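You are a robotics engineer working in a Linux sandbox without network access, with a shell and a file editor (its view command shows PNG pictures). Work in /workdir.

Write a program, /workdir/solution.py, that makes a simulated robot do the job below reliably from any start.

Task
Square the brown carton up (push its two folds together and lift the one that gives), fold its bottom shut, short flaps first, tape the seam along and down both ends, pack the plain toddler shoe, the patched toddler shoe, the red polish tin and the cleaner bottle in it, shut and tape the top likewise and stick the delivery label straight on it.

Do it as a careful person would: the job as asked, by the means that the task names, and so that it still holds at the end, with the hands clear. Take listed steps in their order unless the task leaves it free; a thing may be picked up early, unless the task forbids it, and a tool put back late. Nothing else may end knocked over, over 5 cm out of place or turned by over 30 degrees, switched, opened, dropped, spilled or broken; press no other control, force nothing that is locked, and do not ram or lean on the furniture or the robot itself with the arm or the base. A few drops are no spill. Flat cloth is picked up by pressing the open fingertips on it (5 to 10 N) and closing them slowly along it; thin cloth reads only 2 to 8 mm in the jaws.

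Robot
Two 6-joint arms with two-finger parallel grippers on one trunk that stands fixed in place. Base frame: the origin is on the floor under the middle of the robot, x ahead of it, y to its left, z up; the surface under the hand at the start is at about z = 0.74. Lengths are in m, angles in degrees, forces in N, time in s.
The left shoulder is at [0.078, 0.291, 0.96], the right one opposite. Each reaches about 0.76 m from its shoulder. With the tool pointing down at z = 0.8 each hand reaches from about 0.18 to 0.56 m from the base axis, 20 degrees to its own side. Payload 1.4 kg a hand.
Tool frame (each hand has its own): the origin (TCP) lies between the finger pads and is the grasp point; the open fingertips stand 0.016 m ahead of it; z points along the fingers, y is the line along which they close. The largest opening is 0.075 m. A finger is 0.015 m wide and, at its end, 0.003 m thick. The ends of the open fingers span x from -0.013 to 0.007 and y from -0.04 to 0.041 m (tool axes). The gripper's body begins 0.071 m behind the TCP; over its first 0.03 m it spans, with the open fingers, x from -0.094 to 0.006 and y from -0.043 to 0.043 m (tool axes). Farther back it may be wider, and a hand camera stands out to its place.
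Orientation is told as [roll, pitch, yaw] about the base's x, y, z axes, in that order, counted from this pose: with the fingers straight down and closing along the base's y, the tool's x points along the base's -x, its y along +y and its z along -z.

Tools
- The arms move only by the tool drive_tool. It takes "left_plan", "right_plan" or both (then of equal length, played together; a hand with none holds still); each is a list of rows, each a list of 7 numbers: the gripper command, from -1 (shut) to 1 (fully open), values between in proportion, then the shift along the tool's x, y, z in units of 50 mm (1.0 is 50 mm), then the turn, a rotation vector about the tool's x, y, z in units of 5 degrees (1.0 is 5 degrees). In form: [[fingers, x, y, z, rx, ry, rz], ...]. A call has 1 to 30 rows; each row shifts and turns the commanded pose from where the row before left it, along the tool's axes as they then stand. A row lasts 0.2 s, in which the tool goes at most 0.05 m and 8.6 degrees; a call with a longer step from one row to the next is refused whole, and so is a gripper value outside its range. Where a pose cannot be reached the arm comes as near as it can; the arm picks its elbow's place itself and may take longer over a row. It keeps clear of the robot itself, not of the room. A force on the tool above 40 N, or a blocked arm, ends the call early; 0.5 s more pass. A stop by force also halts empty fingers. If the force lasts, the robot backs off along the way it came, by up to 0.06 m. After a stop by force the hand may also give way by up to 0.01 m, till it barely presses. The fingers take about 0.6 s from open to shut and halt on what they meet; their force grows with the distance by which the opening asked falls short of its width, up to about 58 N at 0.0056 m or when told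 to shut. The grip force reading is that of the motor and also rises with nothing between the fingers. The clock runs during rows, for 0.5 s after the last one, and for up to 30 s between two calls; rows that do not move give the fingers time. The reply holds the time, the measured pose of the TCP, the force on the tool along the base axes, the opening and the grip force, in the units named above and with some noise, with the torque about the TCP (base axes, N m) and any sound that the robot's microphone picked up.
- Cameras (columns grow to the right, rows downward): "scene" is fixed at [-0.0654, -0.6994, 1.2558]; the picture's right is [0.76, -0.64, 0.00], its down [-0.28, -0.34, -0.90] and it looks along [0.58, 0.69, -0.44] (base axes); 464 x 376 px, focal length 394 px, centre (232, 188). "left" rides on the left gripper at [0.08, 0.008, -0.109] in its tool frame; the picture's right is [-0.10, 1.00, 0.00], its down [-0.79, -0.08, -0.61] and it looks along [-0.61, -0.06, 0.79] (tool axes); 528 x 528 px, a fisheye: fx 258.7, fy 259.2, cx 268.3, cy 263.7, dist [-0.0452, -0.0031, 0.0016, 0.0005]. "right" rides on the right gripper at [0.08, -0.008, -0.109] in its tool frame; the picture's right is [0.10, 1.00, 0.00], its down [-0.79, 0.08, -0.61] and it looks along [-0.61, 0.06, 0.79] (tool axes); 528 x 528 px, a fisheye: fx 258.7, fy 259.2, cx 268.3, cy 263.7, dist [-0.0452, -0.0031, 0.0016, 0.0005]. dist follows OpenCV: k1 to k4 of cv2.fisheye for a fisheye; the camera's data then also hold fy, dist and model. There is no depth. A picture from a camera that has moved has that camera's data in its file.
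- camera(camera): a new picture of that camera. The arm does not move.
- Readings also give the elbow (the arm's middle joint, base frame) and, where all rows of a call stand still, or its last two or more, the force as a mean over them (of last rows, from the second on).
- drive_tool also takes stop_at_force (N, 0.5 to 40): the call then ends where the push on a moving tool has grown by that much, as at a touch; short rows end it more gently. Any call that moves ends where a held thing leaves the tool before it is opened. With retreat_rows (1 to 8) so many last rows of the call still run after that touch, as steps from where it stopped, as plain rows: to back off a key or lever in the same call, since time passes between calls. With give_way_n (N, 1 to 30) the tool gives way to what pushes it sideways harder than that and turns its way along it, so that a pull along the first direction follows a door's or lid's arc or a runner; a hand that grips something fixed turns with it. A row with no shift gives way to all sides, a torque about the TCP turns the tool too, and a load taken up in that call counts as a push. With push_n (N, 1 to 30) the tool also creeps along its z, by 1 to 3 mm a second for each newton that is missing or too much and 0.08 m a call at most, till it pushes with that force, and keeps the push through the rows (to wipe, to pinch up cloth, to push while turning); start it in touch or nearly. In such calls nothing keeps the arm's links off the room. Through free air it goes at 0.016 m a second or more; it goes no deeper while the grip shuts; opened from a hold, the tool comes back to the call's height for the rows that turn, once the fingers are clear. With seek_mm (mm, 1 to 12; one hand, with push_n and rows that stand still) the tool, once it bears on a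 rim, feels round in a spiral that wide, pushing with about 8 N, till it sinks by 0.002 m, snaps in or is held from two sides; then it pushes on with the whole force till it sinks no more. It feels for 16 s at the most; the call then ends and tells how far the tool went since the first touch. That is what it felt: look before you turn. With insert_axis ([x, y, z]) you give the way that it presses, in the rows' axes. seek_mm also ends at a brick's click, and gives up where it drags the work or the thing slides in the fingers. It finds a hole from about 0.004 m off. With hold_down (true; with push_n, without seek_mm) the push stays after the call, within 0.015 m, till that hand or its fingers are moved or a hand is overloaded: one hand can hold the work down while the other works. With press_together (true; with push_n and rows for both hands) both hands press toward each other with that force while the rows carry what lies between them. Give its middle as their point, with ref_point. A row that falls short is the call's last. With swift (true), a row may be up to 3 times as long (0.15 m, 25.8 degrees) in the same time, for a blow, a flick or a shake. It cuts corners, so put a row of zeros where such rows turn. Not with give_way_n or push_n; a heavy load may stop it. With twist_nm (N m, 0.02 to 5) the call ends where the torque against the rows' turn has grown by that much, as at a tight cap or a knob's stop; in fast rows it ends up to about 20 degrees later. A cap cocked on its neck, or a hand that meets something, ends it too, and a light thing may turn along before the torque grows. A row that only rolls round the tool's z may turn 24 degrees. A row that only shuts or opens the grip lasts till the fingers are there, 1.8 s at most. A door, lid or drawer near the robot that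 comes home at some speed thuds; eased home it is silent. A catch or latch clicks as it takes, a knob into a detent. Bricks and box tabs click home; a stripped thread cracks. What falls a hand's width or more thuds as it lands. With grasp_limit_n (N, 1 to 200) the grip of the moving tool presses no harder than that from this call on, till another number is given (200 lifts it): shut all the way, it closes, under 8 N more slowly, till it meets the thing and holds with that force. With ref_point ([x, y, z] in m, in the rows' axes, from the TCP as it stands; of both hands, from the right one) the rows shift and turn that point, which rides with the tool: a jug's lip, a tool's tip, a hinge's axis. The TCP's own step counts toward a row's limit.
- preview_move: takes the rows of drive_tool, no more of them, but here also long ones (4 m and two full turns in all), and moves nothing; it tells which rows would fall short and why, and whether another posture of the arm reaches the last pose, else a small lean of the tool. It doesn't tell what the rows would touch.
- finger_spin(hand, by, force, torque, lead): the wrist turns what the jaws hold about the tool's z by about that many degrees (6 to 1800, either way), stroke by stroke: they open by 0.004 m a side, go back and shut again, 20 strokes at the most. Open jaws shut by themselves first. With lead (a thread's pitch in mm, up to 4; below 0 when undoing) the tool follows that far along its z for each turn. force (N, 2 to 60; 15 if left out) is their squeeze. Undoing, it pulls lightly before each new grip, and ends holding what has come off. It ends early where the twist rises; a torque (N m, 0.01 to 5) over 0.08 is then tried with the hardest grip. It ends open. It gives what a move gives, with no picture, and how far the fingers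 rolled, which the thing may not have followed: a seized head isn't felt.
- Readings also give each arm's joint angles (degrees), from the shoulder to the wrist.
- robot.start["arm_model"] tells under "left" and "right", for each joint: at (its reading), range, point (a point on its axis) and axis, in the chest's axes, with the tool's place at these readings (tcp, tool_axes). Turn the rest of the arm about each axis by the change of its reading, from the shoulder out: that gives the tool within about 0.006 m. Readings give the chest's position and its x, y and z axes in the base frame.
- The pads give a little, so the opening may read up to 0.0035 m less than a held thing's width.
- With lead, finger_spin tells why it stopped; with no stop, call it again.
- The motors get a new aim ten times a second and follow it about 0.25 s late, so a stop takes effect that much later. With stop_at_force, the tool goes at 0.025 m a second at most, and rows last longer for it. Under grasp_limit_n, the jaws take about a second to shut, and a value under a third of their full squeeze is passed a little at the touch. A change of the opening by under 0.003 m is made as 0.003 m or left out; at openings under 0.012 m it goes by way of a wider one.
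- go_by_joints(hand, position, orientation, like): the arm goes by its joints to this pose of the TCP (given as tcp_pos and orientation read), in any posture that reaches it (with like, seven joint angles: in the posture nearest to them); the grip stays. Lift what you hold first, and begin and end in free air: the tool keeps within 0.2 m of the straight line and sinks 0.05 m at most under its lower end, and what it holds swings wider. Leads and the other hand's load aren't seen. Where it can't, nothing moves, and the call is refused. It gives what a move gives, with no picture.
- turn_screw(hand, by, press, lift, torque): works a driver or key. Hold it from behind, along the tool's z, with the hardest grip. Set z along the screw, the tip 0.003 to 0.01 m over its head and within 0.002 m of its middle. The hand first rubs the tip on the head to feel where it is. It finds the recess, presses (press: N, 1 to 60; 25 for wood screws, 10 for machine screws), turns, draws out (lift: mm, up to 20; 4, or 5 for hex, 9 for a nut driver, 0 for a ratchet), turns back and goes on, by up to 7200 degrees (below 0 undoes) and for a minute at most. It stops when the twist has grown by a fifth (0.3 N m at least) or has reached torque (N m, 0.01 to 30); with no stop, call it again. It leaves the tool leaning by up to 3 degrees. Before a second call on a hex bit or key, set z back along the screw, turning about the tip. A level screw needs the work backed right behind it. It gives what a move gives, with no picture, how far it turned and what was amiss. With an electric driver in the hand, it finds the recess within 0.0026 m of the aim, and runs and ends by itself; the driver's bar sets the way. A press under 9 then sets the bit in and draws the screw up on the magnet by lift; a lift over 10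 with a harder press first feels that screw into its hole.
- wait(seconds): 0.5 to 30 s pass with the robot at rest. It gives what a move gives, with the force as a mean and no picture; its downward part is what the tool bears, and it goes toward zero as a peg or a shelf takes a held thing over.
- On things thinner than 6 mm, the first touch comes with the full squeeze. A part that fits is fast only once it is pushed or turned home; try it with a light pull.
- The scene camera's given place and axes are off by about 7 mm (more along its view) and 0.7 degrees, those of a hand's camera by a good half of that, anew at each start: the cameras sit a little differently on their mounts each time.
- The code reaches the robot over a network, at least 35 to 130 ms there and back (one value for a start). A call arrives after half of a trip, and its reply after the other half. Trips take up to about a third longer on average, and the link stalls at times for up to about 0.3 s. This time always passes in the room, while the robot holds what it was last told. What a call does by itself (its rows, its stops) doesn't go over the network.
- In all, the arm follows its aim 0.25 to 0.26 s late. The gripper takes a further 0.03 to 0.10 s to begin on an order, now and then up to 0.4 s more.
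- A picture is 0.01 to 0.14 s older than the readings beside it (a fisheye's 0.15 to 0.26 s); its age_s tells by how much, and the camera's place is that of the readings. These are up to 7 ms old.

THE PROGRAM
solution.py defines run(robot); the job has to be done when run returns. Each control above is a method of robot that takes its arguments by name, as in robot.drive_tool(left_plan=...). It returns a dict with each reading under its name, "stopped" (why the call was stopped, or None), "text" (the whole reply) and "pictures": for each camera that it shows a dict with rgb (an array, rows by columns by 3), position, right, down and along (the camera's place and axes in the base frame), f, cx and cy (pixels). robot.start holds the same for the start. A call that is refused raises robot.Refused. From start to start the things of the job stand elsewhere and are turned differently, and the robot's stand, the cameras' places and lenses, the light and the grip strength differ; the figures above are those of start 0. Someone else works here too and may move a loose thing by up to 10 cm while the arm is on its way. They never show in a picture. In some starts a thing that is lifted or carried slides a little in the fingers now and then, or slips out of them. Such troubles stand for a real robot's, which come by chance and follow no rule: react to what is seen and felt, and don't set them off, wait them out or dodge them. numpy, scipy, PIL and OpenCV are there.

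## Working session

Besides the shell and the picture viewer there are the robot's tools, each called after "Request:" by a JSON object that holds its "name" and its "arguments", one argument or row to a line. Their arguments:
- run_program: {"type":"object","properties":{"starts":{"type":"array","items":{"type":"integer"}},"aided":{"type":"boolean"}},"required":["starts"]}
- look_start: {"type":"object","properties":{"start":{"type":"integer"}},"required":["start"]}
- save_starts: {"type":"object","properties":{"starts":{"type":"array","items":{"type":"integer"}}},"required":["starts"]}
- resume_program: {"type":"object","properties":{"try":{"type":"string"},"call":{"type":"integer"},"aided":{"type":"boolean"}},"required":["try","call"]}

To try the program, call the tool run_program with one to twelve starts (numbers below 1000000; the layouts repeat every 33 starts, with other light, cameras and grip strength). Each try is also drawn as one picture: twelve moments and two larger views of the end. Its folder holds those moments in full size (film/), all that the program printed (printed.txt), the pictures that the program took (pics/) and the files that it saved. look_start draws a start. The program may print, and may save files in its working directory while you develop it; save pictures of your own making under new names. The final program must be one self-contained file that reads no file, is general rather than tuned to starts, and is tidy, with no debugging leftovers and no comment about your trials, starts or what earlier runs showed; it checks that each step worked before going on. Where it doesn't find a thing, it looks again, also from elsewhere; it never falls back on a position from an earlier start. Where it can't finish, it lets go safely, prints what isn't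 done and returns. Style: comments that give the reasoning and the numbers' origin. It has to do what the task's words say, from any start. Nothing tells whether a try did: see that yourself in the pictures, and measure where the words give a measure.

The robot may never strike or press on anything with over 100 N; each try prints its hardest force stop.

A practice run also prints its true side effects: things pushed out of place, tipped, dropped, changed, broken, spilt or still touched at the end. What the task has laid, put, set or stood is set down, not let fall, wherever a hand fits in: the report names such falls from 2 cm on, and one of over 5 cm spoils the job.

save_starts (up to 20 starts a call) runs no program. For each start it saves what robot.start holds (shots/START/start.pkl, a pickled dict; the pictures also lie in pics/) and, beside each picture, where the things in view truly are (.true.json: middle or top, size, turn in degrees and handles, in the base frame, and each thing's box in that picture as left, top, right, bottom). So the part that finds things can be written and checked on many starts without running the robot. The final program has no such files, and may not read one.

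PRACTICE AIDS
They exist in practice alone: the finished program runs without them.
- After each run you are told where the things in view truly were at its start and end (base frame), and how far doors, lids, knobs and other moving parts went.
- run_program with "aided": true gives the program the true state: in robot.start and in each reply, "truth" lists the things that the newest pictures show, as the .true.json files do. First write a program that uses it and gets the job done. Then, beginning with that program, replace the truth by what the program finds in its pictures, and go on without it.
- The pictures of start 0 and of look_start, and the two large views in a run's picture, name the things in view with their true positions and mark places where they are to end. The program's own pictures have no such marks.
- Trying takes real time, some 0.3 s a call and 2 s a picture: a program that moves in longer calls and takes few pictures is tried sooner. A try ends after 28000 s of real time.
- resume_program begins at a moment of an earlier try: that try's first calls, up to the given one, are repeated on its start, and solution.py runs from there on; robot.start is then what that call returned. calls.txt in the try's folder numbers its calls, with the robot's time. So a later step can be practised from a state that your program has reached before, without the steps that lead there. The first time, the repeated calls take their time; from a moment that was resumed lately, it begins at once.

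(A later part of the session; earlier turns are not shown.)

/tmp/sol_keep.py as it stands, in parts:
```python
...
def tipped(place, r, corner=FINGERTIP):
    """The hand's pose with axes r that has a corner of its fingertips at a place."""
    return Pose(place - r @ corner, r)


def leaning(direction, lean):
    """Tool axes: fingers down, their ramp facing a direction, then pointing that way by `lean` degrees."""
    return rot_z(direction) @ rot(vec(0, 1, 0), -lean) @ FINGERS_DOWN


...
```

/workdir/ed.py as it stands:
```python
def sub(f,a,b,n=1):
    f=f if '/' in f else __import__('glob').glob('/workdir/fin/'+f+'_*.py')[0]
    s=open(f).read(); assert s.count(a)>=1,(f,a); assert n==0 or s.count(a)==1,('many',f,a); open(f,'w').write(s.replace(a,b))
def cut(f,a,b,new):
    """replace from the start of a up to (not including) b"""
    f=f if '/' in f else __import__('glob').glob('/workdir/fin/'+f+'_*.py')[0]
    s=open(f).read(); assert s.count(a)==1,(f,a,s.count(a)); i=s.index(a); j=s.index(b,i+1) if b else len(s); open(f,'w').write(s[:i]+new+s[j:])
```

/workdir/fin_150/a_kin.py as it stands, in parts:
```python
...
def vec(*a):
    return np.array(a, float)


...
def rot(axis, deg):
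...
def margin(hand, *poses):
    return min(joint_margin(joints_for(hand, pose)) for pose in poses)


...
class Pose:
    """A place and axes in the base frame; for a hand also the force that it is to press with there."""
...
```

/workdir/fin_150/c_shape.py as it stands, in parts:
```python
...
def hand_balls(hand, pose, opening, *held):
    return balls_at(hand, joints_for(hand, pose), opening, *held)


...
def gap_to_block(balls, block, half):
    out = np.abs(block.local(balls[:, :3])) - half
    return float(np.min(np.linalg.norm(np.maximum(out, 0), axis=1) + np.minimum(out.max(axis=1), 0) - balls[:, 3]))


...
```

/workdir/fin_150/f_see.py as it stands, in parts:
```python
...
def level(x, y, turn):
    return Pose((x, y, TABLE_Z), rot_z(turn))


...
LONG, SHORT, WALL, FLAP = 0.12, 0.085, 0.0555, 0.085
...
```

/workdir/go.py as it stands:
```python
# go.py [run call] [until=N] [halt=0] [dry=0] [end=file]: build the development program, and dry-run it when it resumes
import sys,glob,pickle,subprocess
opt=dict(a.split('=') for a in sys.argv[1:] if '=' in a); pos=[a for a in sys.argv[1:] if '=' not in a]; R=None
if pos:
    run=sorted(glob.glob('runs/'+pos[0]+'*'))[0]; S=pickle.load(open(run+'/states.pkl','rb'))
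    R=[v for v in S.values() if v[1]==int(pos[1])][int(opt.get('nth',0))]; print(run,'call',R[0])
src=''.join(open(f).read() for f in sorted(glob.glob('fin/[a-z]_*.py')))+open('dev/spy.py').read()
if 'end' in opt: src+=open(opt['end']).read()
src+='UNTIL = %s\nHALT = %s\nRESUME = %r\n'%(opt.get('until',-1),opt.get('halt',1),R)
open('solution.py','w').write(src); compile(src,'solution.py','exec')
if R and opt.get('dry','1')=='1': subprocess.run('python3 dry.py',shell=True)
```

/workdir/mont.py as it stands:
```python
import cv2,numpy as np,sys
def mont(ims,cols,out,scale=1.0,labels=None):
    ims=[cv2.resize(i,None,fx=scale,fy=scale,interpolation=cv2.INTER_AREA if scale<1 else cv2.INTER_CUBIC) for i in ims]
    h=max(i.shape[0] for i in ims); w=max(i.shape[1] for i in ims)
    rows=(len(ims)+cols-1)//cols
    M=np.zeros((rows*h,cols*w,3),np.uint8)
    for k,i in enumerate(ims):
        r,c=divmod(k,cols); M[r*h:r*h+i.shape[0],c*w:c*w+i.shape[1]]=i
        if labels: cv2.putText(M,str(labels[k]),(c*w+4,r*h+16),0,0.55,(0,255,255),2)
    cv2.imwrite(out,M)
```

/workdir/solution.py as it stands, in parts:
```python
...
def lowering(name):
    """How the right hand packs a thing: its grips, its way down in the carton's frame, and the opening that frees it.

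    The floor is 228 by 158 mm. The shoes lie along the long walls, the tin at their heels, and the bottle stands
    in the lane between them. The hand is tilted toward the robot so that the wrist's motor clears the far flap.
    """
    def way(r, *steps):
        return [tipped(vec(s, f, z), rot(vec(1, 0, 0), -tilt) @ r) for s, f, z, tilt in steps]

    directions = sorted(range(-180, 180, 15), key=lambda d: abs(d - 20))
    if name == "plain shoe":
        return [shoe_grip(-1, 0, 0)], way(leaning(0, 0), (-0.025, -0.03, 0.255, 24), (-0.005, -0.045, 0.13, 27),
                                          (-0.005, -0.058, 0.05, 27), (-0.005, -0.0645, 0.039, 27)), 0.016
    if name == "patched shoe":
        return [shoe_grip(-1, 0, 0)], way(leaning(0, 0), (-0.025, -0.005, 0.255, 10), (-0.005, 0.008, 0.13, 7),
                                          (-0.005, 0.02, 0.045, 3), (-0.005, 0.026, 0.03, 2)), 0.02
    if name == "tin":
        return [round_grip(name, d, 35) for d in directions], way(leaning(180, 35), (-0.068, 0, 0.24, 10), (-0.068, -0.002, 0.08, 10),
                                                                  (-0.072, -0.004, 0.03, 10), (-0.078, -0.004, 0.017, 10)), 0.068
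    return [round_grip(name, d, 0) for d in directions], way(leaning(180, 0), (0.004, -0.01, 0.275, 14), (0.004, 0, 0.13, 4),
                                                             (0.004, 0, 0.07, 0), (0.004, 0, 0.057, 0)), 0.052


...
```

```bash
cd /workdir; awk '/^== 15/,/^== 17/' runs/151_start365/log.txt | cut -c1-230 | sed -n '28,100p'
```

```text
   carton 0.413 -0.292 99 off 3 7 1 shear -2 q0.96
#428 R[414,-39,838] F[-2,-2,0] o16 e[1,0,3] !stops so far: 1, the hardest at 40 N
#430 cam right babf=90 frbf=90 frtf=8 lew=92 ribf=90
   search patched shoe 0.418 -0.035 32 off -3 8 -0 q0.49 
   best grip the patched shoe  1
#431 R[413,-40,836] F[2,2,0] o28 e[-1,-1,1] !stops so far: 1, the hardest at 40 N
#432 R[387,-71,835] F[4,4,-1] o28 e[-1,-1,-1] !stops so far: 1, the hardest at 40 N
#433 R[388,-70,837] F[5,4,-1] o28 e[0,0,-1] !stops so far: 1, the hardest at 40 N
#435 cam right 
   search patched shoe 0.421 -0.035 32 off 0 8 -1 q0.49 
#436 R[393,-73,780] F[-1,0,2] o28 e[0,0,2] !stops so far: 1, the hardest at 40 N
#437 R[393,-75,779] F[1,1,3] o3 e[-1,-1,2] !stops so far: 1, the hardest at 40 N
#438 R[394,-76,820] F[-1,0,-3] o3 e[0,-2,-2] !stops so far: 1, the hardest at 40 N
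#439 R[425,-325,1012] F[2,0,-1] o3 e[2,0,-2] !stops so far: 1, the hardest at 40 N
#440 R[423,-325,1014] F[-4,1,-3] o3 e[2,0,-1] !stops so far: 1, the hardest at 40 N
#441 R[397,-309,805] F[0,0,2] o3 e[0,0,1] !stops so far: 1, the hardest at 40 N
#442 R[391,-310,789] F[0,0,1] o3 e[0,-1,0] !stops so far: 1, the hardest at 40 N
#443 R[392,-310,789] F[-2,0,-1] o20 e[0,-1,0] !stops so far: 1, the hardest at 40 N
#444 R[423,-326,1016] F[-1,0,-1] o20 e[1,-1,1] !stops so far: 1, the hardest at 40 N
#445 cam right frbf=90 frtf=8 lew=92 ribf=90
   packed patched shoe [27. 50. 28.] turn 4 tilt 0
#447 cam right 
   seen patched shoe q0.51
== 16 pack the tin  call 447 t761 cpu36
#448 R[366,-359,1180] F[2,1,4] o20 e[-1,0,-1] !stops so far: 1, the hardest at 40 N
#449 L[455,334,824] F[-6,-1,0] o22 e[0,0,0] !stops so far: 1, the hardest at 40 N
#451 cam left frtf=8 lew=92
   search tin 0.452 0.348 0 off -3 6 0 q0.92 
   best carry the tin  1
#452 L[455,334,824] F[2,0,1] o75 e[0,0,0] !stops so far: 1, the hardest at 40 N
#453 L[436,344,816] F[3,1,-2] o75 e[-1,0,-1] !stops so far: 1, the hardest at 40 N
#454 L[437,344,817] F[3,1,-1] o75 e[-1,0,-1] !stops so far: 1, the hardest at 40 N
#456 cam left 
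   search tin 0.453 0.348 0 off -2 6 0 q0.85 
#457 L[449,344,759] F[-4,-1,1] o75 e[-1,1,0] !stops so far: 1, the hardest at 40 N
#458 L[450,344,759] F[1,0,0] o57 e[1,1,0] !stops so far: 1, the hardest at 40 N
#459 L[449,344,801] F[3,1,-4] o57 e[-1,0,-3] !stops so far: 1, the hardest at 40 N
#460 L[413,-59,805] F[-6,5,0] o57 e[0,2,2] !stops so far: 1, the hardest at 40 N
#461 L[413,-61,803] F[-5,4,0] o57 e[1,2,2] !stops so far: 1, the hardest at 40 N
#462 L[412,-62,775] F[-1,0,1] o57 e[0,1,2] !stops so far: 1, the hardest at 40 N
#463 L[411,-63,763] F[-3,4,2] o57 e[0,1,2] !stops so far: 1, the hardest at 40 N
#464 L[412,-64,762] F[-4,3,1] o75 e[0,0,1] !stops so far: 1, the hardest at 40 N
#465 L[405,-56,817] F[1,0,-3] o75 e[0,0,-3] !stops so far: 1, the hardest at 40 N
#466 L[378,295,1180] F[0,0,-2] o75 e[3,0,-1] !stops so far: 1, the hardest at 40 N
#467 R[274,-294,995] F[3,-1,2] o20 e[-2,-2,0] !stops so far: 1, the hardest at 40 N
#469 cam right babf=90 frbf=90 frtf=8 lew=92 ribf=90
#470 R[322,-404,993] F[-1,-1,0] o20 e[1,-1,-1] !stops so far: 1, the hardest at 40 N
#472 cam right 
   carton 0.413 -0.292 100 off 3 7 2 shear -2 q0.96
#473 R[420,-55,823] F[-2,-2,0] o20 e[2,1,-1] !stops so far: 1, the hardest at 40 N
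#475 cam right 
   search tin 0.417 -0.055 -45 off -3 7 0 q0.88 
   best grip the tin  1
#476 R[420,-55,824] F[-1,0,0] o75 e[2,2,-1] !stops so far: 1, the hardest at 40 N
#477 R[398,-44,813] F[2,2,1] o75 e[0,-1,-2] !stops so far: 1, the hardest at 40 N
#478 R[398,-42,814] F[0,-2,-2] o75 e[0,0,-2] !stops so far: 1, the hardest at 40 N
#480 cam right 
   search tin 0.421 -0.057 -45 off 1 5 0 q0.84 
#481 R[417,-54,759] F[-2,0,5] o75 e[0,-1,1] !stops so far: 1, the hardest at 40 N
#482 R[417,-54,759] F[-4,-2,4] o57 e[0,-1,1] !stops so far: 1, the hardest at 40 N
#483 R[416,-56,802] F[2,3,-2] o57 e[-1,-2,-2] !stops so far: 1, the hardest at 40 N
#484 R[423,-352,992] F[6,1,2] o57 e[1,1,-1] !stops so far: 1, the hardest at 40 N
#485 R[422,-353,992] F[3,0,-1] o57 e[0,0,-2] !stops so far: 1, the hardest at 40 N
#486 R[427,-357,786] F[1,1,2] o57 e[0,-1,2] !stops so far: 1, the hardest at 40 N
#487 R[442,-363,778] F[-2,2,4] o57 e[14,-1,7] !the right forearm leant on something, up to 7 N !stops so far: 1, the hardest at 40 N
#488 R[443,-363,778] F[0,1,4] o68 e[14,-1,7] !the right forearm leant on something, up to 7 N !stops so far: 1, the hardest at 40 N
   MOVED red polish tin [-10.   1.   0.] tilt 0
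#489 R[424,-351,993] F[0,0,-2] o68 e[2,1,-2] !the right forearm leant on something, up to 6 N !stops so far: 1, the hardest at 40 N
#490 cam right babf=90 frbf=90 frtf=6 lew=92 ribf=90
   packed tin [-75. -13.  20.] turn -178 tilt 0
#492 cam right 
   seen tin q0.70
== 17 pack the bottle  call 492 t836 cpu37
```

View /workdir/v/m1.png

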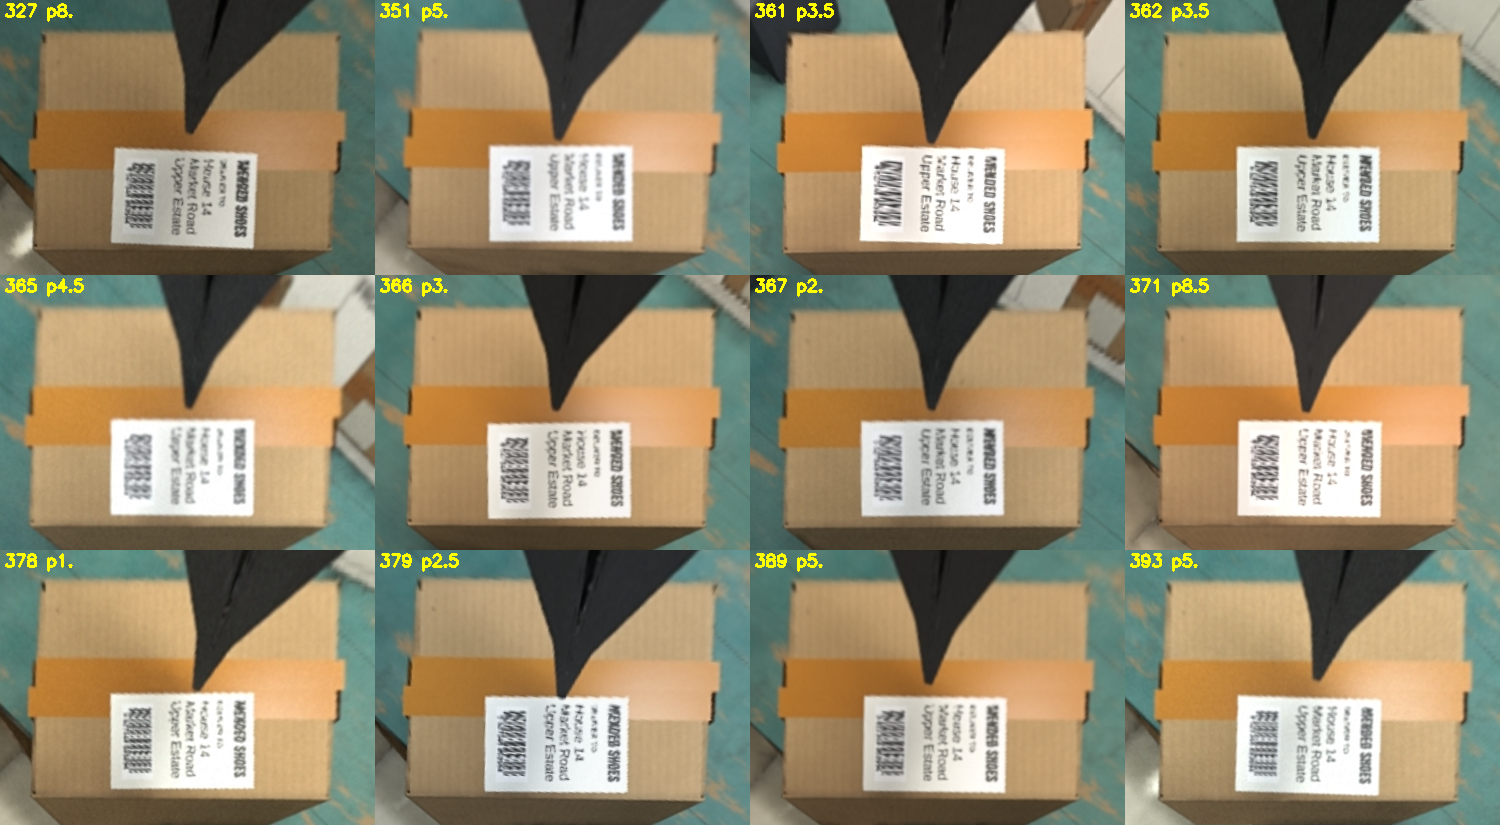

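```bash
cd /workdir; awk '/^== 13/,/^== 15/' runs/151_start365/log.txt | cut -c1-170 | grep -E "tf=|^==|stop|MOVED|packed|leant|search" | head -40; echo; for f in runs/15[01]_start*/log.txt; do echo $f $(awk '/^== 16/,/^== 17/' $f | grep -o -E "(fr|ba|le|ri)tf=-?[0-9]+" | sort -u | tr '\n' ' ') $(grep -c "leant" $f) $(grep -o -m1 "hardest at [0-9]* N" $f); done | sed 's/runs.//;s/.log.txt//'
```

```text
== 13 stand it upright  call 339 t583 cpu31
#352 cam right babf=90 frtf=8 lew=92 ribf=90
#355 cam right babf=90 frtf=8 lebf=91 lew=92
== 14 pack the plain shoe  call 355 t614 cpu33
#359 cam left frtf=8 lew=92 ribf=90
   search plain shoe 0.324 0.282 85 off -1 5 -4 q0.60 
   search plain shoe 0.323 0.284 89 off -2 7 -0 q0.55 
#377 cam right babf=90 frtf=8 lew=92 ribf=90
#380 cam right babf=90 frtf=8 ribf=90
#383 cam right babf=90 frbf=90 frtf=8 lew=92 ribf=90
   search plain shoe 0.418 -0.058 49 off 0 8 0 q0.50 
   search plain shoe 0.419 -0.055 49 off 1 11 0 q0.50 
#398 cam right frbf=90 frtf=8 lew=92 ribf=90
   packed plain shoe [ 25. -53.  28.] turn -1 tilt 0
== 15 pack the patched shoe  call 400 t686 cpu34

150_start323 0
150_start327 0
150_start330 0
150_start335 frtf=5 frtf=6 0
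150_start336 0
150_start338 0
150_start345 0
150_start346 0
150_start351 0
150_start356 0
150_start357 0
150_start360 0
151_start327 0
151_start351 0
151_start361 frtf=8 0
151_start362 0
151_start365 frtf=6 frtf=8 3 hardest at 40 N
151_start366 0
151_start367 frtf=7 frtf=8 0
151_start371 0
151_start378 frtf=4 0
151_start379 0
151_start389 0
151_start393 0
```

```bash
cd /workdir; cat fin/c_shape.py; grep -l "leant" runs/1[1-5]*_start*/log.txt | while read f; do echo $f $(awk '/^==/{s=$2} /leant/{match($0,/the [a-z]* [a-z ]* leant[^!]*/); print s, substr($0,RSTART,RLENGTH)}' $f | sort | uniq | head -3 | tr '\n' ';'); done
```

```text
def line_of_balls(a, b, radius, step=None):
    count = 2 + int(np.linalg.norm(np.subtract(b, a)) / (step or radius))
    balls = np.full((count, 4), radius)
    balls[:, :3] = a + np.arange(count)[:, None] / (count - 1) * np.subtract(b, a)
    return balls


@functools.lru_cache
def finger_balls(opening):
    """The two fingers, as balls (x, y, z, radius) in the tool frame. Each is a wedge, measured in the pictures."""
    balls = []
    for z, back, front, thick in ((0.0145, -0.007, 0.0, 0.003), (0.007, -0.014, 0.001, 0.0045), (0.0, -0.021, 0.002, 0.006),
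                                  (-0.01, -0.031, 0.004, 0.008), (-0.02, -0.041, 0.005, 0.011),
                                  (-0.03, -0.051, 0.006, 0.015), (-0.04, -0.062, 0.008, 0.02), (-0.053, -0.09, 0.01, 0.026)):
        for side in (-1, 1):
            y = side * (opening + thick) / 2
            balls.append(line_of_balls((back + thick / 2, y, z), (front - thick / 2, y, z), thick / 2, 0.012))
    return np.vstack(balls)


BODY_BALLS = np.vstack([line_of_balls((-0.088, y, -0.078), (-0.002, y, -0.078), 0.014, 0.018) for y in (-0.033, -0.011, 0.011, 0.033)]
                       + [line_of_balls((-0.044, 0, -0.11), (-0.044, 0, -0.175), 0.03, 0.02),  # the gripper's motor
                          line_of_balls((-0.01, 0, -0.11), (0.07, 0, -0.12), 0.008, 0.015), [[0.08, 0, -0.12, 0.02]]])  # camera


def placed(pose, balls):
    return np.column_stack([pose.at(balls[:, :3]), balls[:, 3]])


def balls_at(hand, q, opening, held=np.zeros((0, 4))):
    """The arm from the elbow on, the hand and what it holds, at joint angles q, in the base frame."""
    (shoulder, elbow, pitch, wrist, tcp), r = arm_frames(hand, q)
    motor = wrist + 0.06 * cross(unit(wrist - pitch), unit(cross(UP, shoulder - arm_base(hand))))
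    return np.vstack([placed(Pose(tcp, r), np.vstack([finger_balls(round(opening, 3)), BODY_BALLS, held])),
                      line_of_balls(elbow, pitch, 0.04), line_of_balls(pitch, motor, 0.033), line_of_balls(wrist, motor, 0.032)])


def hand_balls(hand, pose, opening, *held):
    return balls_at(hand, joints_for(hand, pose), opening, *held)


def gap_between(a, b):
    return float(np.min(spatial.distance.cdist(a[:, :3], b[:, :3]) - a[:, 3:] - b[:, 3]))


def gap_to_block(balls, block, half):
    out = np.abs(block.local(balls[:, :3])) - half
    return float(np.min(np.linalg.norm(np.maximum(out, 0), axis=1) + np.minimum(out.max(axis=1), 0) - balls[:, 3]))


def block_balls(block, half):
    """Balls that fill a box."""
    radius = max(min(half), 0.012)
    spans = [np.linspace(-1, 1, 2 + int(1.5 * (h - radius) / radius)) * (h - radius) if h > radius else (0,) for h in half]
    return np.array([(*block.at(middle), radius) for middle in itertools.product(*spans)])
runs/143_start223/log.txt 16 the right forearm leant on something, up to 8 N;16 the right forearm leant on something, up to 9 N;
runs/151_start365/log.txt 16 the right forearm leant on something, up to 6 N ;16 the right forearm leant on something, up to 7 N ;
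```

```bash
cd /workdir; cat > t_clear.py <<'EOF'
from kept import *
def flaps(box,lean_far):
    out={}
    H=0.004+2*WALL+0.0025
    for nm,f,lean in (('far',-1,lean_far),('near',1,0)):
        hinge=box@Pose((0,f*0.087,0.114),rot(vec(1,0,0),f*lean))
        out[nm]=(hinge@Pose((0,0,0.0425)),vec(0.12,0.002,0.0425))
        out[nm+'wall']=(box@Pose((0,f*0.087,0.057)),vec(0.12,0.002,0.057))
    for nm,s in (('L',1),('R',-1)):
        out[nm]=(box@Pose((s*0.122,0,0.095)),vec(0.002,0.085,0.095))
    return out
for place in ((0.413,-0.292,99),(0.40,-0.29,95),(0.42,-0.28,102),(0.475,-0.29,98)):
  box=level(*place)
  print(place)
  for tilt in (10,13,16):
    res=[]
    for s,f,z in ((-0.068,-0.002,0.08),(-0.072,-0.004,0.03),(-0.078,-0.004,0.017)):
        pose=box@tipped(vec(s,f,z),rot(vec(1,0,0),-tilt)@leaning(180,35))
        b=hand_balls('right',pose,0.068)
        res.append(' '.join('%s%d'%(k,1000*gap_to_block(b,*v)) for k,v in flaps(box,8).items())+' m%d'%margin('right',pose))
    print('  tilt',tilt,' | '.join(res[1:]))
EOF
python3 t_clear.py
```

```text
(0.413, -0.292, 99)
  tilt 10 far12 farwall31 near12 nearwall13 L25 R14 m37 | far9 farwall31 near13 nearwall12 L31 R8 m39
  tilt 13 far22 farwall34 near8 nearwall8 L25 R14 m37 | far19 farwall34 near11 nearwall8 L31 R8 m39
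  tilt 16 far31 farwall38 near3 nearwall3 L25 R14 m38 | far29 farwall38 near8 nearwall3 L31 R8 m39
(0.4, -0.29, 95)
  tilt 10 far10 farwall31 near12 nearwall13 L25 R14 m32 | far7 farwall31 near13 nearwall12 L31 R8 m33
  tilt 13 far19 farwall34 near8 nearwall8 L25 R14 m32 | far17 farwall34 near11 nearwall8 L31 R8 m33
  tilt 16 far29 farwall38 near3 nearwall3 L25 R14 m32 | far27 farwall38 near8 nearwall3 L31 R8 m33
(0.42, -0.28, 102)
  tilt 10 far13 farwall31 near12 nearwall13 L25 R14 m39 | far10 farwall31 near13 nearwall12 L31 R8 m40
  tilt 13 far22 farwall34 near8 nearwall8 L25 R14 m39 | far20 farwall34 near11 nearwall8 L31 R8 m40
  tilt 16 far32 farwall38 near3 nearwall3 L25 R14 m39 | far29 farwall38 near8 nearwall3 L31 R8 m40
(0.475, -0.29, 98)
  tilt 10 far11 farwall31 near12 nearwall13 L25 R14 m36 | far9 farwall31 near13 nearwall12 L31 R8 m37
  tilt 13 far21 farwall34 near8 nearwall8 L25 R14 m36 | far18 farwall34 near11 nearwall8 L31 R8 m37
  tilt 16 far30 farwall38 near3 nearwall3 L25 R14 m36 | far28 farwall38 near8 nearwall3 L31 R8 m37
```

```bash
cd /workdir; python3 - <<'EOF'
from ed import *
sub('h',"(-0.072, -0.004, 0.03, 10), (-0.078, -0.004, 0.017, 10)), 0.068","(-0.072, -0.004, 0.03, 12), (-0.078, -0.004, 0.018, 12)), 0.068")
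EOF
python3 go.py halt=0
```

```text
(no output)
```

Request:
{"name": "run_program", "arguments": {
  "starts": [394,396,398,399,401,402,405,406,407,408,409,410],
  "aided": true
}}

```text
start 394: the program ran to its end; ended at 1281 s after 753 calls; force stops 0; side effects: none; picture: runs/152_start394/film.png
truly, at the start (base frame, m): brown carton middle [0.311, -0.137, 0.742], turned -71.0 degrees; plain toddler shoe middle [0.294, 0.234, 0.761], turned 50.0 degrees; brown carton inside top [0.264, -0.153, 0.828], turned -71.0 degrees; patched toddler shoe middle [0.328, 0.074, 0.761], turned -92.0 degrees; red polish tin middle [0.499, -0.016, 0.752], turned 160.0 degrees; cleaner bottle middle [0.596, 0.079, 0.784], turned -68.0 degrees; delivery label middle [0.458, 0.184, 0.815], turned -94.0 degrees; brown carton left wall middle [0.299, -0.104, 0.749], turned to 2.0 degrees (shut 90.0, open 0.0); brown carton left top flap middle [0.389, -0.073, 0.749], turned to 0.0 degrees (shut 90.0, open 0.0); brown carton left bottom flap middle [0.21, -0.135, 0.749], turned to 0.0 degrees (shut 90.0, open 0.0); brown carton front top flap middle [0.404, -0.105, 0.742], turned to 0.0 degrees (shut 90.0, open 0.0); brown carton front bottom flap middle [0.218, -0.169, 0.742], turned to 0.0 degrees (shut 90.0, open 0.0); brown carton back wall middle [0.366, -0.298, 0.752], turned to 178.0 degrees (shut 90.0, open 0.0); brown carton back top flap middle [0.46, -0.265, 0.752], turned to 0.0 degrees (shut 90.0, open 0.0); brown carton back bottom flap middle [0.273, -0.33, 0.752], turned to 0.0 degrees (shut 90.0, open 0.0); label feeder middle [0.484, 0.182, 0.777], turned -94.0 degrees
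truly, at the end (base frame, m): brown carton middle [0.49, -0.056, 0.797], turned -49.0 degrees; delivery label middle [0.387, -0.138, 0.855], turned -142.0 degrees; brown carton back top flap middle [0.388, -0.138, 0.853], turned to 90.2 degrees (shut 90.0, open 0.0); brown carton right top flap middle [0.476, -0.169, 0.847], turned to 92.3 degrees (shut 90.0, open 0.0); brown carton back wall middle [0.356, -0.166, 0.797], turned to 87.9 degrees (shut 90.0, open 0.0); brown carton right wall middle [0.503, -0.203, 0.797], turned to 92.1 degrees (shut 90.0, open 0.0); brown carton front top flap middle [0.458, -0.085, 0.853], turned to 90.3 degrees (shut 90.0, open 0.0); label feeder middle [0.484, 0.182, 0.777], turned -94.0 degrees
truly, parts that move: brown carton left wall turns from 90 (shut) to 0 (open) degrees: 2 at the start, 2 to 135 on the way, 92.1 at the end; brown carton left top flap turns from 90 (shut) to 0 (open) degrees: 0 at the start, 0 to 146.4 on the way, 90 at the end; brown carton left bottom flap turns from 90 (shut) to 0 (open) degrees: 0 at the start, 0 to 152.7 on the way, 89.9 at the end; brown carton front top flap turns from 90 (shut) to 0 (open) degrees: 0 at the start, -10.9 to 90.3 on the way, 90.3 at the end; brown carton front bottom flap turns from 90 (shut) to 0 (open) degrees: 0 at the start, -2.3 to 90.3 on the way, 90.1 at the end; brown carton back wall turns from 90 (shut) to 0 (open) degrees: 178 at the start, 45 to 178 on the way, 87.9 at the end; brown carton back top flap turns from 90 (shut) to 0 (open) degrees: 0 at the start, -9.8 to 90.3 on the way, 90.2 at the end; brown carton back bottom flap turns from 90 (shut) to 0 (open) degrees: 0 at the start, -10.4 to 90.3 on the way, 90 at the end

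start 396: the program ran to its end; ended at 820 s after 505 calls; force stops 0; side effects: toddler shoe left was dropped, not set down; plain toddler shoe was let fall 13 cm into its place; picture: runs/152_start396/film.png
truly, at the start (base frame, m): plain toddler shoe middle [0.385, 0.166, 0.761], turned -88.0 degrees; brown carton inside top [0.426, -0.129, 0.828], turned -95.0 degrees; patched toddler shoe middle [0.385, 0.074, 0.761], turned -91.0 degrees; red polish tin middle [0.431, 0.267, 0.752], turned 167.0 degrees; cleaner bottle middle [0.687, 0.007, 0.784], turned 69.0 degrees; delivery label middle [0.565, 0.185, 0.815], turned -90.0 degrees; brown carton left bottom flap middle [0.384, -0.089, 0.749], turned to 0.0 degrees (shut 90.0, open 0.0); brown carton front bottom flap middle [0.377, -0.124, 0.742], turned to 0.0 degrees (shut 90.0, open 0.0); brown carton back bottom flap middle [0.361, -0.293, 0.752], turned to 0.0 degrees (shut 90.0, open 0.0); brown carton left wall middle [0.479, -0.098, 0.749], turned to 2.0 degrees (shut 90.0, open 0.0); brown carton right bottom flap middle [0.362, -0.328, 0.745], turned to -0.0 degrees (shut 90.0, open 0.0); label feeder middle [0.591, 0.185, 0.777], turned -90.0 degrees; brown carton back wall middle [0.459, -0.302, 0.752], turned to 178.0 degrees (shut 90.0, open 0.0); brown carton right wall middle [0.456, -0.338, 0.745], turned to 2.0 degrees (shut 90.0, open 0.0); brown carton left top flap middle [0.573, -0.107, 0.749], turned to 0.0 degrees (shut 90.0, open 0.0); brown carton front top flap middle [0.574, -0.143, 0.742], turned to 0.0 degrees (shut 90.0, open 0.0)
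truly, at the end (base frame, m): brown carton middle [0.476, -0.281, 0.797], turned -82.0 degrees; plain toddler shoe middle [0.44, -0.098, 0.761], turned -50.0 degrees; brown carton inside top [0.39, -0.293, 0.748], turned -82.0 degrees; patched toddler shoe middle [0.33, 0.293, 0.761], turned -30.0 degrees; red polish tin middle [0.431, 0.267, 0.752], turned 167.0 degrees; cleaner bottle middle [0.687, 0.007, 0.784], turned 69.0 degrees; delivery label middle [0.565, 0.185, 0.815], turned -90.0 degrees; brown carton right top flap middle [0.407, -0.411, 0.892], turned to 0.0 degrees (shut 90.0, open 0.0); brown carton back top flap middle [0.304, -0.299, 0.896], turned to 1.2 degrees (shut 90.0, open 0.0); brown carton front top flap middle [0.476, -0.281, 0.896], turned to -0.7 degrees (shut 90.0, open 0.0); brown carton left top flap middle [0.371, -0.17, 0.892], turned to 0.0 degrees (shut 90.0, open 0.0); brown carton right wall middle [0.407, -0.411, 0.797], turned to 92.1 degrees (shut 90.0, open 0.0); brown carton back wall middle [0.303, -0.3, 0.797], turned to 87.9 degrees (shut 90.0, open 0.0); brown carton left wall middle [0.371, -0.17, 0.797], turned to 92.1 degrees (shut 90.0, open 0.0); brown carton right bottom flap middle [0.402, -0.368, 0.746], turned to 90.0 degrees (shut 90.0, open 0.0); brown carton back bottom flap middle [0.346, -0.293, 0.742], turned to 90.3 degrees (shut 90.0, open 0.0)
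truly, parts that move: brown carton left bottom flap turns from 90 (shut) to 0 (open) degrees: 0 at the start, 0 to 153.7 on the way, 90 at the end; brown carton front bottom flap turns from 90 (shut) to 0 (open) degrees: 0 at the start, -1.8 to 90.3 on the way, 90.1 at the end; brown carton back bottom flap turns from 90 (shut) to 0 (open) degrees: 0 at the start, -10.9 to 90.3 on the way, 90.3 at the end; brown carton left wall turns from 90 (shut) to 0 (open) degrees: 2 at the start, 2 to 135 on the way, 92.1 at the end; brown carton right bottom flap turns from 90 (shut) to 0 (open) degrees: -0 at the start, -0 to 145.9 on the way, 90 at the end; brown carton back wall turns from 90 (shut) to 0 (open) degrees: 178 at the start, 45 to 178 on the way, 87.9 at the end; brown carton right wall turns from 90 (shut) to 0 (open) degrees: 2 at the start, 2 to 135 on the way, 92.1 at the end; brown carton left top flap turns from 90 (shut) to 0 (open) degrees: 0 at the start, 0 to 0 on the way, 0 at the end
Trying to pack the plain shoe: a move was stopped: stopped in row 6 (right hand): the held thing left the tool; the commanded pose is now the measured one
Trying to pack the plain shoe: no way is found to reach the plain shoe
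Trying to pack the plain shoe: no way is found to reach the plain shoe
Trying to pack the plain shoe: no way is found to reach the plain shoe
Trying to pack the plain shoe: no way is found to reach the plain shoe
Trying to pack the plain shoe: no way is found to reach the plain shoe
Not done: pack the plain shoe; pack the patched shoe; pack the tin; pack the bottle; bring the carton between the hands; fold the short top flaps; set it straight again; have the tape gun ready again; fold the long top flaps; tape the top; put the tape gun down; stick the label on; see that the label lies straight

start 398: the program ran to its end; ended at 1309 s after 739 calls; force stops 0; side effects: none; picture: runs/152_start398/film.png
truly, at the start (base frame, m): plain toddler shoe middle [0.325, 0.277, 0.761], turned -1.0 degrees; brown carton inside top [0.385, 0.001, 0.828], turned -95.0 degrees; patched toddler shoe middle [0.461, 0.176, 0.761], turned 80.0 degrees; red polish tin middle [0.455, 0.342, 0.752], turned -77.0 degrees; cleaner bottle middle [0.639, 0.179, 0.784], turned -138.0 degrees; delivery label middle [0.572, 0.301, 0.815], turned -76.0 degrees; brown carton back bottom flap middle [0.32, -0.164, 0.752], turned to 0.0 degrees (shut 90.0, open 0.0); brown carton front bottom flap middle [0.336, 0.005, 0.742], turned to 0.0 degrees (shut 90.0, open 0.0); brown carton left bottom flap middle [0.343, 0.04, 0.749], turned to 0.0 degrees (shut 90.0, open 0.0); brown carton right bottom flap middle [0.32, -0.199, 0.745], turned to -0.0 degrees (shut 90.0, open 0.0); brown carton back wall middle [0.418, -0.173, 0.752], turned to 178.0 degrees (shut 90.0, open 0.0); brown carton left wall middle [0.438, 0.031, 0.749], turned to 2.0 degrees (shut 90.0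, open 0.0); brown carton right wall middle [0.415, -0.208, 0.745], turned to 2.0 degrees (shut 90.0, open 0.0); brown carton back top flap middle [0.517, -0.183, 0.752], turned to 0.0 degrees (shut 90.0, open 0.0); brown carton front top flap middle [0.533, -0.014, 0.742], turned to 0.0 degrees (shut 90.0, open 0.0); label feeder middle [0.597, 0.307, 0.777], turned -76.0 degrees
truly, at the end (base frame, m): brown carton middle [0.497, -0.057, 0.797], turned -49.0 degrees; delivery label middle [0.392, -0.134, 0.855], turned -140.0 degrees; brown carton back top flap middle [0.394, -0.137, 0.853], turned to 90.2 degrees (shut 90.0, open 0.0); brown carton right top flap middle [0.482, -0.17, 0.847], turned to 92.3 degrees (shut 90.0, open 0.0); brown carton back wall middle [0.361, -0.165, 0.797], turned to 87.9 degrees (shut 90.0, open 0.0); brown carton right wall middle [0.508, -0.204, 0.797], turned to 92.1 degrees (shut 90.0, open 0.0); brown carton front top flap middle [0.464, -0.085, 0.853], turned to 90.2 degrees (shut 90.0, open 0.0); brown carton left top flap middle [0.377, -0.052, 0.849], turned to 90.0 degrees (shut 90.0, open 0.0)
truly, parts that move: brown carton back bottom flap turns from 90 (shut) to 0 (open) degrees: 0 at the start, -9.8 to 90.4 on the way, 90 at the end; brown carton front bottom flap turns from 90 (shut) to 0 (open) degrees: 0 at the start, -1.9 to 90.3 on the way, 90 at the end; brown carton left bottom flap turns from 90 (shut) to 0 (open) degrees: 0 at the start, 0 to 152.6 on the way, 90 at the end; brown carton right bottom flap turns from 90 (shut) to 0 (open) degrees: -0 at the start, -0 to 149.5 on the way, 89.7 at the end; brown carton back wall turns from 90 (shut) to 0 (open) degrees: 178 at the start, 45 to 178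 on the way, 87.9 at the end; brown carton left wall turns from 90 (shut) to 0 (open) degrees: 2 at the start, 2 to 135 on the way, 92.1 at the end; brown carton right wall turns from 90 (shut) to 0 (open) degrees: 2 at the start, 2 to 135 on the way, 92.1 at the end; brown carton back top flap turns from 90 (shut) to 0 (open) degrees: 0 at the start, -9.4 to 90.3 on the way, 90.2 at the end

start 399: the program ran to its end; ended at 1289 s after 744 calls; force stops 0; side effects: none; picture: runs/152_start399/film.png
truly, at the start (base frame, m): brown carton middle [0.362, -0.032, 0.742], turned -62.0 degrees; plain toddler shoe middle [0.4, 0.362, 0.761], turned 168.0 degrees; brown carton inside top [0.318, -0.054, 0.828], turned -62.0 degrees; patched toddler shoe middle [0.335, 0.174, 0.761], turned -91.0 degrees; red polish tin middle [0.54, 0.156, 0.752], turned -107.0 degrees; cleaner bottle middle [0.636, 0.057, 0.784], turned 96.0 degrees; delivery label middle [0.498, 0.285, 0.815], turned -96.0 degrees; brown carton left bottom flap middle [0.262, -0.044, 0.749], turned to 0.0 degrees (shut 90.0, open 0.0); brown carton front bottom flap middle [0.275, -0.077, 0.742], turned to 0.0 degrees (shut 90.0, open 0.0); brown carton left wall middle [0.346, 0.0, 0.749], turned to 2.0 degrees (shut 90.0, open 0.0); label feeder middle [0.523, 0.282, 0.777], turned -96.0 degrees; brown carton left top flap middle [0.43, 0.044, 0.749], turned to 0.0 degrees (shut 90.0, open 0.0); brown carton back bottom flap middle [0.353, -0.228, 0.752], turned to 0.0 degrees (shut 90.0, open 0.0); brown carton front top flap middle [0.45, 0.014, 0.742], turned to 0.0 degrees (shut 90.0, open 0.0); brown carton back wall middle [0.441, -0.182, 0.752], turned to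 178.0 degrees (shut 90.0, open 0.0); brown carton right bottom flap middle [0.373, -0.257, 0.745], turned to -0.0 degrees (shut 90.0, open 0.0)
truly, at the end (base frame, m): brown carton middle [0.491, -0.063, 0.797], turned -50.0 degrees; delivery label middle [0.39, -0.141, 0.856], turned -140.0 degrees; brown carton back top flap middle [0.387, -0.142, 0.853], turned to 90.2 degrees (shut 90.0, open 0.0); brown carton right top flap middle [0.474, -0.176, 0.848], turned to 91.8 degrees (shut 90.0, open 0.0); brown carton back wall middle [0.354, -0.17, 0.797], turned to 87.9 degrees (shut 90.0, open 0.0); label feeder middle [0.523, 0.282, 0.777], turned -96.0 degrees; brown carton front top flap middle [0.458, -0.091, 0.853], turned to 90.3 degrees (shut 90.0, open 0.0); brown carton right wall middle [0.5, -0.21, 0.797], turned to 92.1 degrees (shut 90.0, open 0.0)
truly, parts that move: brown carton left bottom flap turns from 90 (shut) to 0 (open) degrees: 0 at the start, 0 to 144.1 on the way, 89.9 at the end; brown carton front bottom flap turns from 90 (shut) to 0 (open) degrees: 0 at the start, -2.5 to 90.3 on the way, 90 at the end; brown carton left wall turns from 90 (shut) to 0 (open) degrees: 2 at the start, 2 to 135 on the way, 92.1 at the end; brown carton left top flap turns from 90 (shut) to 0 (open) degrees: 0 at the start, 0 to 146.5 on the way, 90 at the end; brown carton back bottom flap turns from 90 (shut) to 0 (open) degrees: 0 at the start, -10 to 90.3 on the way, 90 at the end; brown carton front top flap turns from 90 (shut) to 0 (open) degrees: 0 at the start, -11.7 to 90.3 on the way, 90.3 at the end; brown carton back wall turns from 90 (shut) to 0 (open) degrees: 178 at the start, 45 to 178 on the way, 87.9 at the end; brown carton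 right bottom flap turns from 90 (shut) to 0 (open) degrees: -0 at the start, -0 to 146.4 on the way, 89.8 at the end

start 401: the program ran to its end; ended at 1439 s after 807 calls; force stops 0; side effects: none; picture: runs/152_start401/film.png
truly, at the start (base frame, m): brown carton middle [0.316, -0.095, 0.742], turned -75.0 degrees; plain toddler shoe middle [0.241, 0.279, 0.761], turned 169.0 degrees; brown carton inside top [0.268, -0.108, 0.828], turned -75.0 degrees; patched toddler shoe middle [0.339, 0.152, 0.761], turned -87.0 degrees; red polish tin middle [0.491, 0.035, 0.752], turned 109.0 degrees; cleaner bottle middle [0.351, 0.262, 0.784], turned -148.0 degrees; delivery label middle [0.508, 0.217, 0.815], turned -92.0 degrees; brown carton left bottom flap middle [0.215, -0.086, 0.749], turned to 0.0 degrees (shut 90.0, open 0.0); brown carton left wall middle [0.307, -0.061, 0.749], turned to 2.0 degrees (shut 90.0, open 0.0); brown carton front bottom flap middle [0.221, -0.121, 0.742], turned to 0.0 degrees (shut 90.0, open 0.0); brown carton left top flap middle [0.399, -0.036, 0.749], turned to 0.0 degrees (shut 90.0, open 0.0); brown carton front top flap middle [0.412, -0.069, 0.742], turned to 0.0 degrees (shut 90.0, open 0.0); brown carton back bottom flap middle [0.266, -0.285, 0.752], turned to 0.0 degrees (shut 90.0, open 0.0); brown carton back wall middle [0.361, -0.259, 0.752], turned to 178.0 degrees (shut 90.0, open 0.0); brown carton right bottom flap middle [0.279, -0.318, 0.745], turned to -0.0 degrees (shut 90.0, open 0.0); brown carton right wall middle [0.37, -0.293, 0.745], turned to 2.0 degrees (shut 90.0, open 0.0)
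truly, at the end (base frame, m): brown carton middle [0.503, -0.053, 0.797], turned -49.0 degrees; delivery label middle [0.402, -0.133, 0.855], turned -139.0 degrees; brown carton back top flap middle [0.401, -0.134, 0.853], turned to 90.2 degrees (shut 90.0, open 0.0); brown carton right top flap middle [0.489, -0.166, 0.848], turned to 91.3 degrees (shut 90.0, open 0.0); brown carton back wall middle [0.369, -0.162, 0.797], turned to 87.9 degrees (shut 90.0, open 0.0); brown carton front top flap middle [0.471, -0.081, 0.853], turned to 90.2 degrees (shut 90.0, open 0.0); brown carton right wall middle [0.516, -0.199, 0.797], turned to 92.1 degrees (shut 90.0, open 0.0); label feeder middle [0.534, 0.216, 0.777], turned -92.0 degrees; red tape gun middle [0.444, -0.504, 0.769], turned 0.0 degrees
truly, parts that move: brown carton left bottom flap turns from 90 (shut) to 0 (open) degrees: 0 at the start, 0 to 141.6 on the way, 89.9 at the end; brown carton left wall turns from 90 (shut) to 0 (open) degrees: 2 at the start, 2 to 135 on the way, 92.1 at the end; brown carton front bottom flap turns from 90 (shut) to 0 (open) degrees: 0 at the start, -1.6 to 90.3 on the way, 90.2 at the end; brown carton left top flap turns from 90 (shut) to 0 (open) degrees: 0 at the start, 0 to 145.7 on the way, 90 at the end; brown carton front top flap turns from 90 (shut) to 0 (open) degrees: 0 at the start, -10.7 to 90.3 on the way, 90.2 at the end; brown carton back bottom flap turns from 90 (shut) to 0 (open) degrees: 0 at the start, -10.5 to 90.3 on the way, 90 at the end; brown carton back wall turns from 90 (shut) to 0 (open) degrees: 178 at the start, 45 to 178 on the way, 87.9 at the end; brown carton right bottom flap turns from 90 (shut) to 0 (open) degrees: -0 at the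 start, -0 to 147.3 on the way, 89.8 at the end
Trying to tape the top: the gun has slipped in the fingers

start 402: the program ran to its end; ended at 1278 s after 749 calls; force stops 0; side effects: none; picture: runs/152_start402/film.png
truly, at the start (base frame, m): brown carton middle [0.504, -0.168, 0.742], turned -72.0 degrees; plain toddler shoe middle [0.451, 0.235, 0.761], turned 72.0 degrees; brown carton inside top [0.457, -0.183, 0.828], turned -72.0 degrees; patched toddler shoe middle [0.362, 0.033, 0.761], turned -75.0 degrees; red polish tin middle [0.523, 0.02, 0.752], turned -91.0 degrees; cleaner bottle middle [0.708, -0.068, 0.784], turned 15.0 degrees; delivery label middle [0.665, 0.073, 0.815], turned -100.0 degrees; brown carton left bottom flap middle [0.403, -0.164, 0.749], turned to 0.0 degrees (shut 90.0, open 0.0); brown carton front bottom flap middle [0.41, -0.198, 0.742], turned to 0.0 degrees (shut 90.0, open 0.0); brown carton back bottom flap middle [0.461, -0.36, 0.752], turned to 0.0 degrees (shut 90.0, open 0.0); brown carton left wall middle [0.493, -0.135, 0.749], turned to 2.0 degrees (shut 90.0, open 0.0); brown carton right bottom flap middle [0.476, -0.392, 0.745], turned to -0.0 degrees (shut 90.0, open 0.0); brown carton back wall middle [0.555, -0.33, 0.752], turned to 178.0 degrees (shut 90.0, open 0.0); brown carton left top flap middle [0.584, -0.106, 0.749], turned to 0.0 degrees (shut 90.0, open 0.0); brown carton front top flap middle [0.598, -0.138, 0.742], turned to 0.0 degrees (shut 90.0, open 0.0); brown carton back top flap middle [0.65, -0.3, 0.752], turned to 0.0 degrees (shut 90.0, open 0.0)
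truly, at the end (base frame, m): brown carton middle [0.491, -0.061, 0.797], turned -50.0 degrees; delivery label middle [0.39, -0.139, 0.855], turned -141.0 degrees; brown carton back top flap middle [0.388, -0.14, 0.853], turned to 90.2 degrees (shut 90.0, open 0.0); brown carton right top flap middle [0.475, -0.173, 0.847], turned to 92.7 degrees (shut 90.0, open 0.0); brown carton back wall middle [0.355, -0.168, 0.797], turned to 87.9 degrees (shut 90.0, open 0.0); brown carton front top flap middle [0.459, -0.089, 0.853], turned to 90.3 degrees (shut 90.0, open 0.0); brown carton right wall middle [0.502, -0.207, 0.797], turned to 92.1 degrees (shut 90.0, open 0.0); brown carton left top flap middle [0.371, -0.055, 0.849], turned to 90.0 degrees (shut 90.0, open 0.0)
truly, parts that move: brown carton left bottom flap turns from 90 (shut) to 0 (open) degrees: 0 at the start, 0 to 155 on the way, 89.9 at the end; brown carton front bottom flap turns from 90 (shut) to 0 (open) degrees: 0 at the start, -2.4 to 90.3 on the way, 90 at the end; brown carton back bottom flap turns from 90 (shut) to 0 (open) degrees: 0 at the start, -9.7 to 90.3 on the way, 90 at the end; brown carton left wall turns from 90 (shut) to 0 (open) degrees: 2 at the start, 2 to 135 on the way, 92.1 at the end; brown carton right bottom flap turns from 90 (shut) to 0 (open) degrees: -0 at the start, -0 to 148.1 on the way, 89.7 at the end; brown carton back wall turns from 90 (shut) to 0 (open) degrees: 178 at the start, 45 to 178 on the way, 87.9 at the end; brown carton left top flap turns from 90 (shut) to 0 (open) degrees: 0 at the start, 0 to 145.1 on the way, 90 at the end; brown carton front top flap turns from 90 (shut) to 0 (open) degrees: 0 at the start, -11 to 90.3 on the way, 90.3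 at the end

start 405: the program ran to its end; ended at 1303 s after 743 calls; force stops 0; side effects: none; picture: runs/152_start405/film.png
truly, at the start (base frame, m): brown carton middle [0.437, -0.041, 0.742], turned -88.0 degrees; plain toddler shoe middle [0.451, 0.336, 0.761], turned -3.0 degrees; brown carton inside top [0.388, -0.042, 0.828], turned -88.0 degrees; patched toddler shoe middle [0.395, 0.17, 0.761], turned -102.0 degrees; red polish tin middle [0.725, 0.22, 0.752], turned 131.0 degrees; cleaner bottle middle [0.557, 0.181, 0.784], turned 89.0 degrees; delivery label middle [0.543, 0.321, 0.815], turned -83.0 degrees; brown carton left bottom flap middle [0.341, -0.008, 0.749], turned to 0.0 degrees (shut 90.0, open 0.0); brown carton front bottom flap middle [0.339, -0.044, 0.742], turned to 0.0 degrees (shut 90.0, open 0.0); brown carton back bottom flap middle [0.343, -0.213, 0.752], turned to 0.0 degrees (shut 90.0, open 0.0); brown carton left wall middle [0.436, -0.006, 0.749], turned to 2.0 degrees (shut 90.0, open 0.0); brown carton right bottom flap middle [0.348, -0.248, 0.745], turned to -0.0 degrees (shut 90.0, open 0.0); brown carton back wall middle [0.442, -0.211, 0.752], turned to 178.0 degrees (shut 90.0, open 0.0); label feeder middle [0.569, 0.324, 0.777], turned -83.0 degrees; brown carton right wall middle [0.443, -0.246, 0.745], turned to 2.0 degrees (shut 90.0, open 0.0); brown carton left top flap middle [0.531, -0.003, 0.749], turned to 0.0 degrees (shut 90.0, open 0.0)
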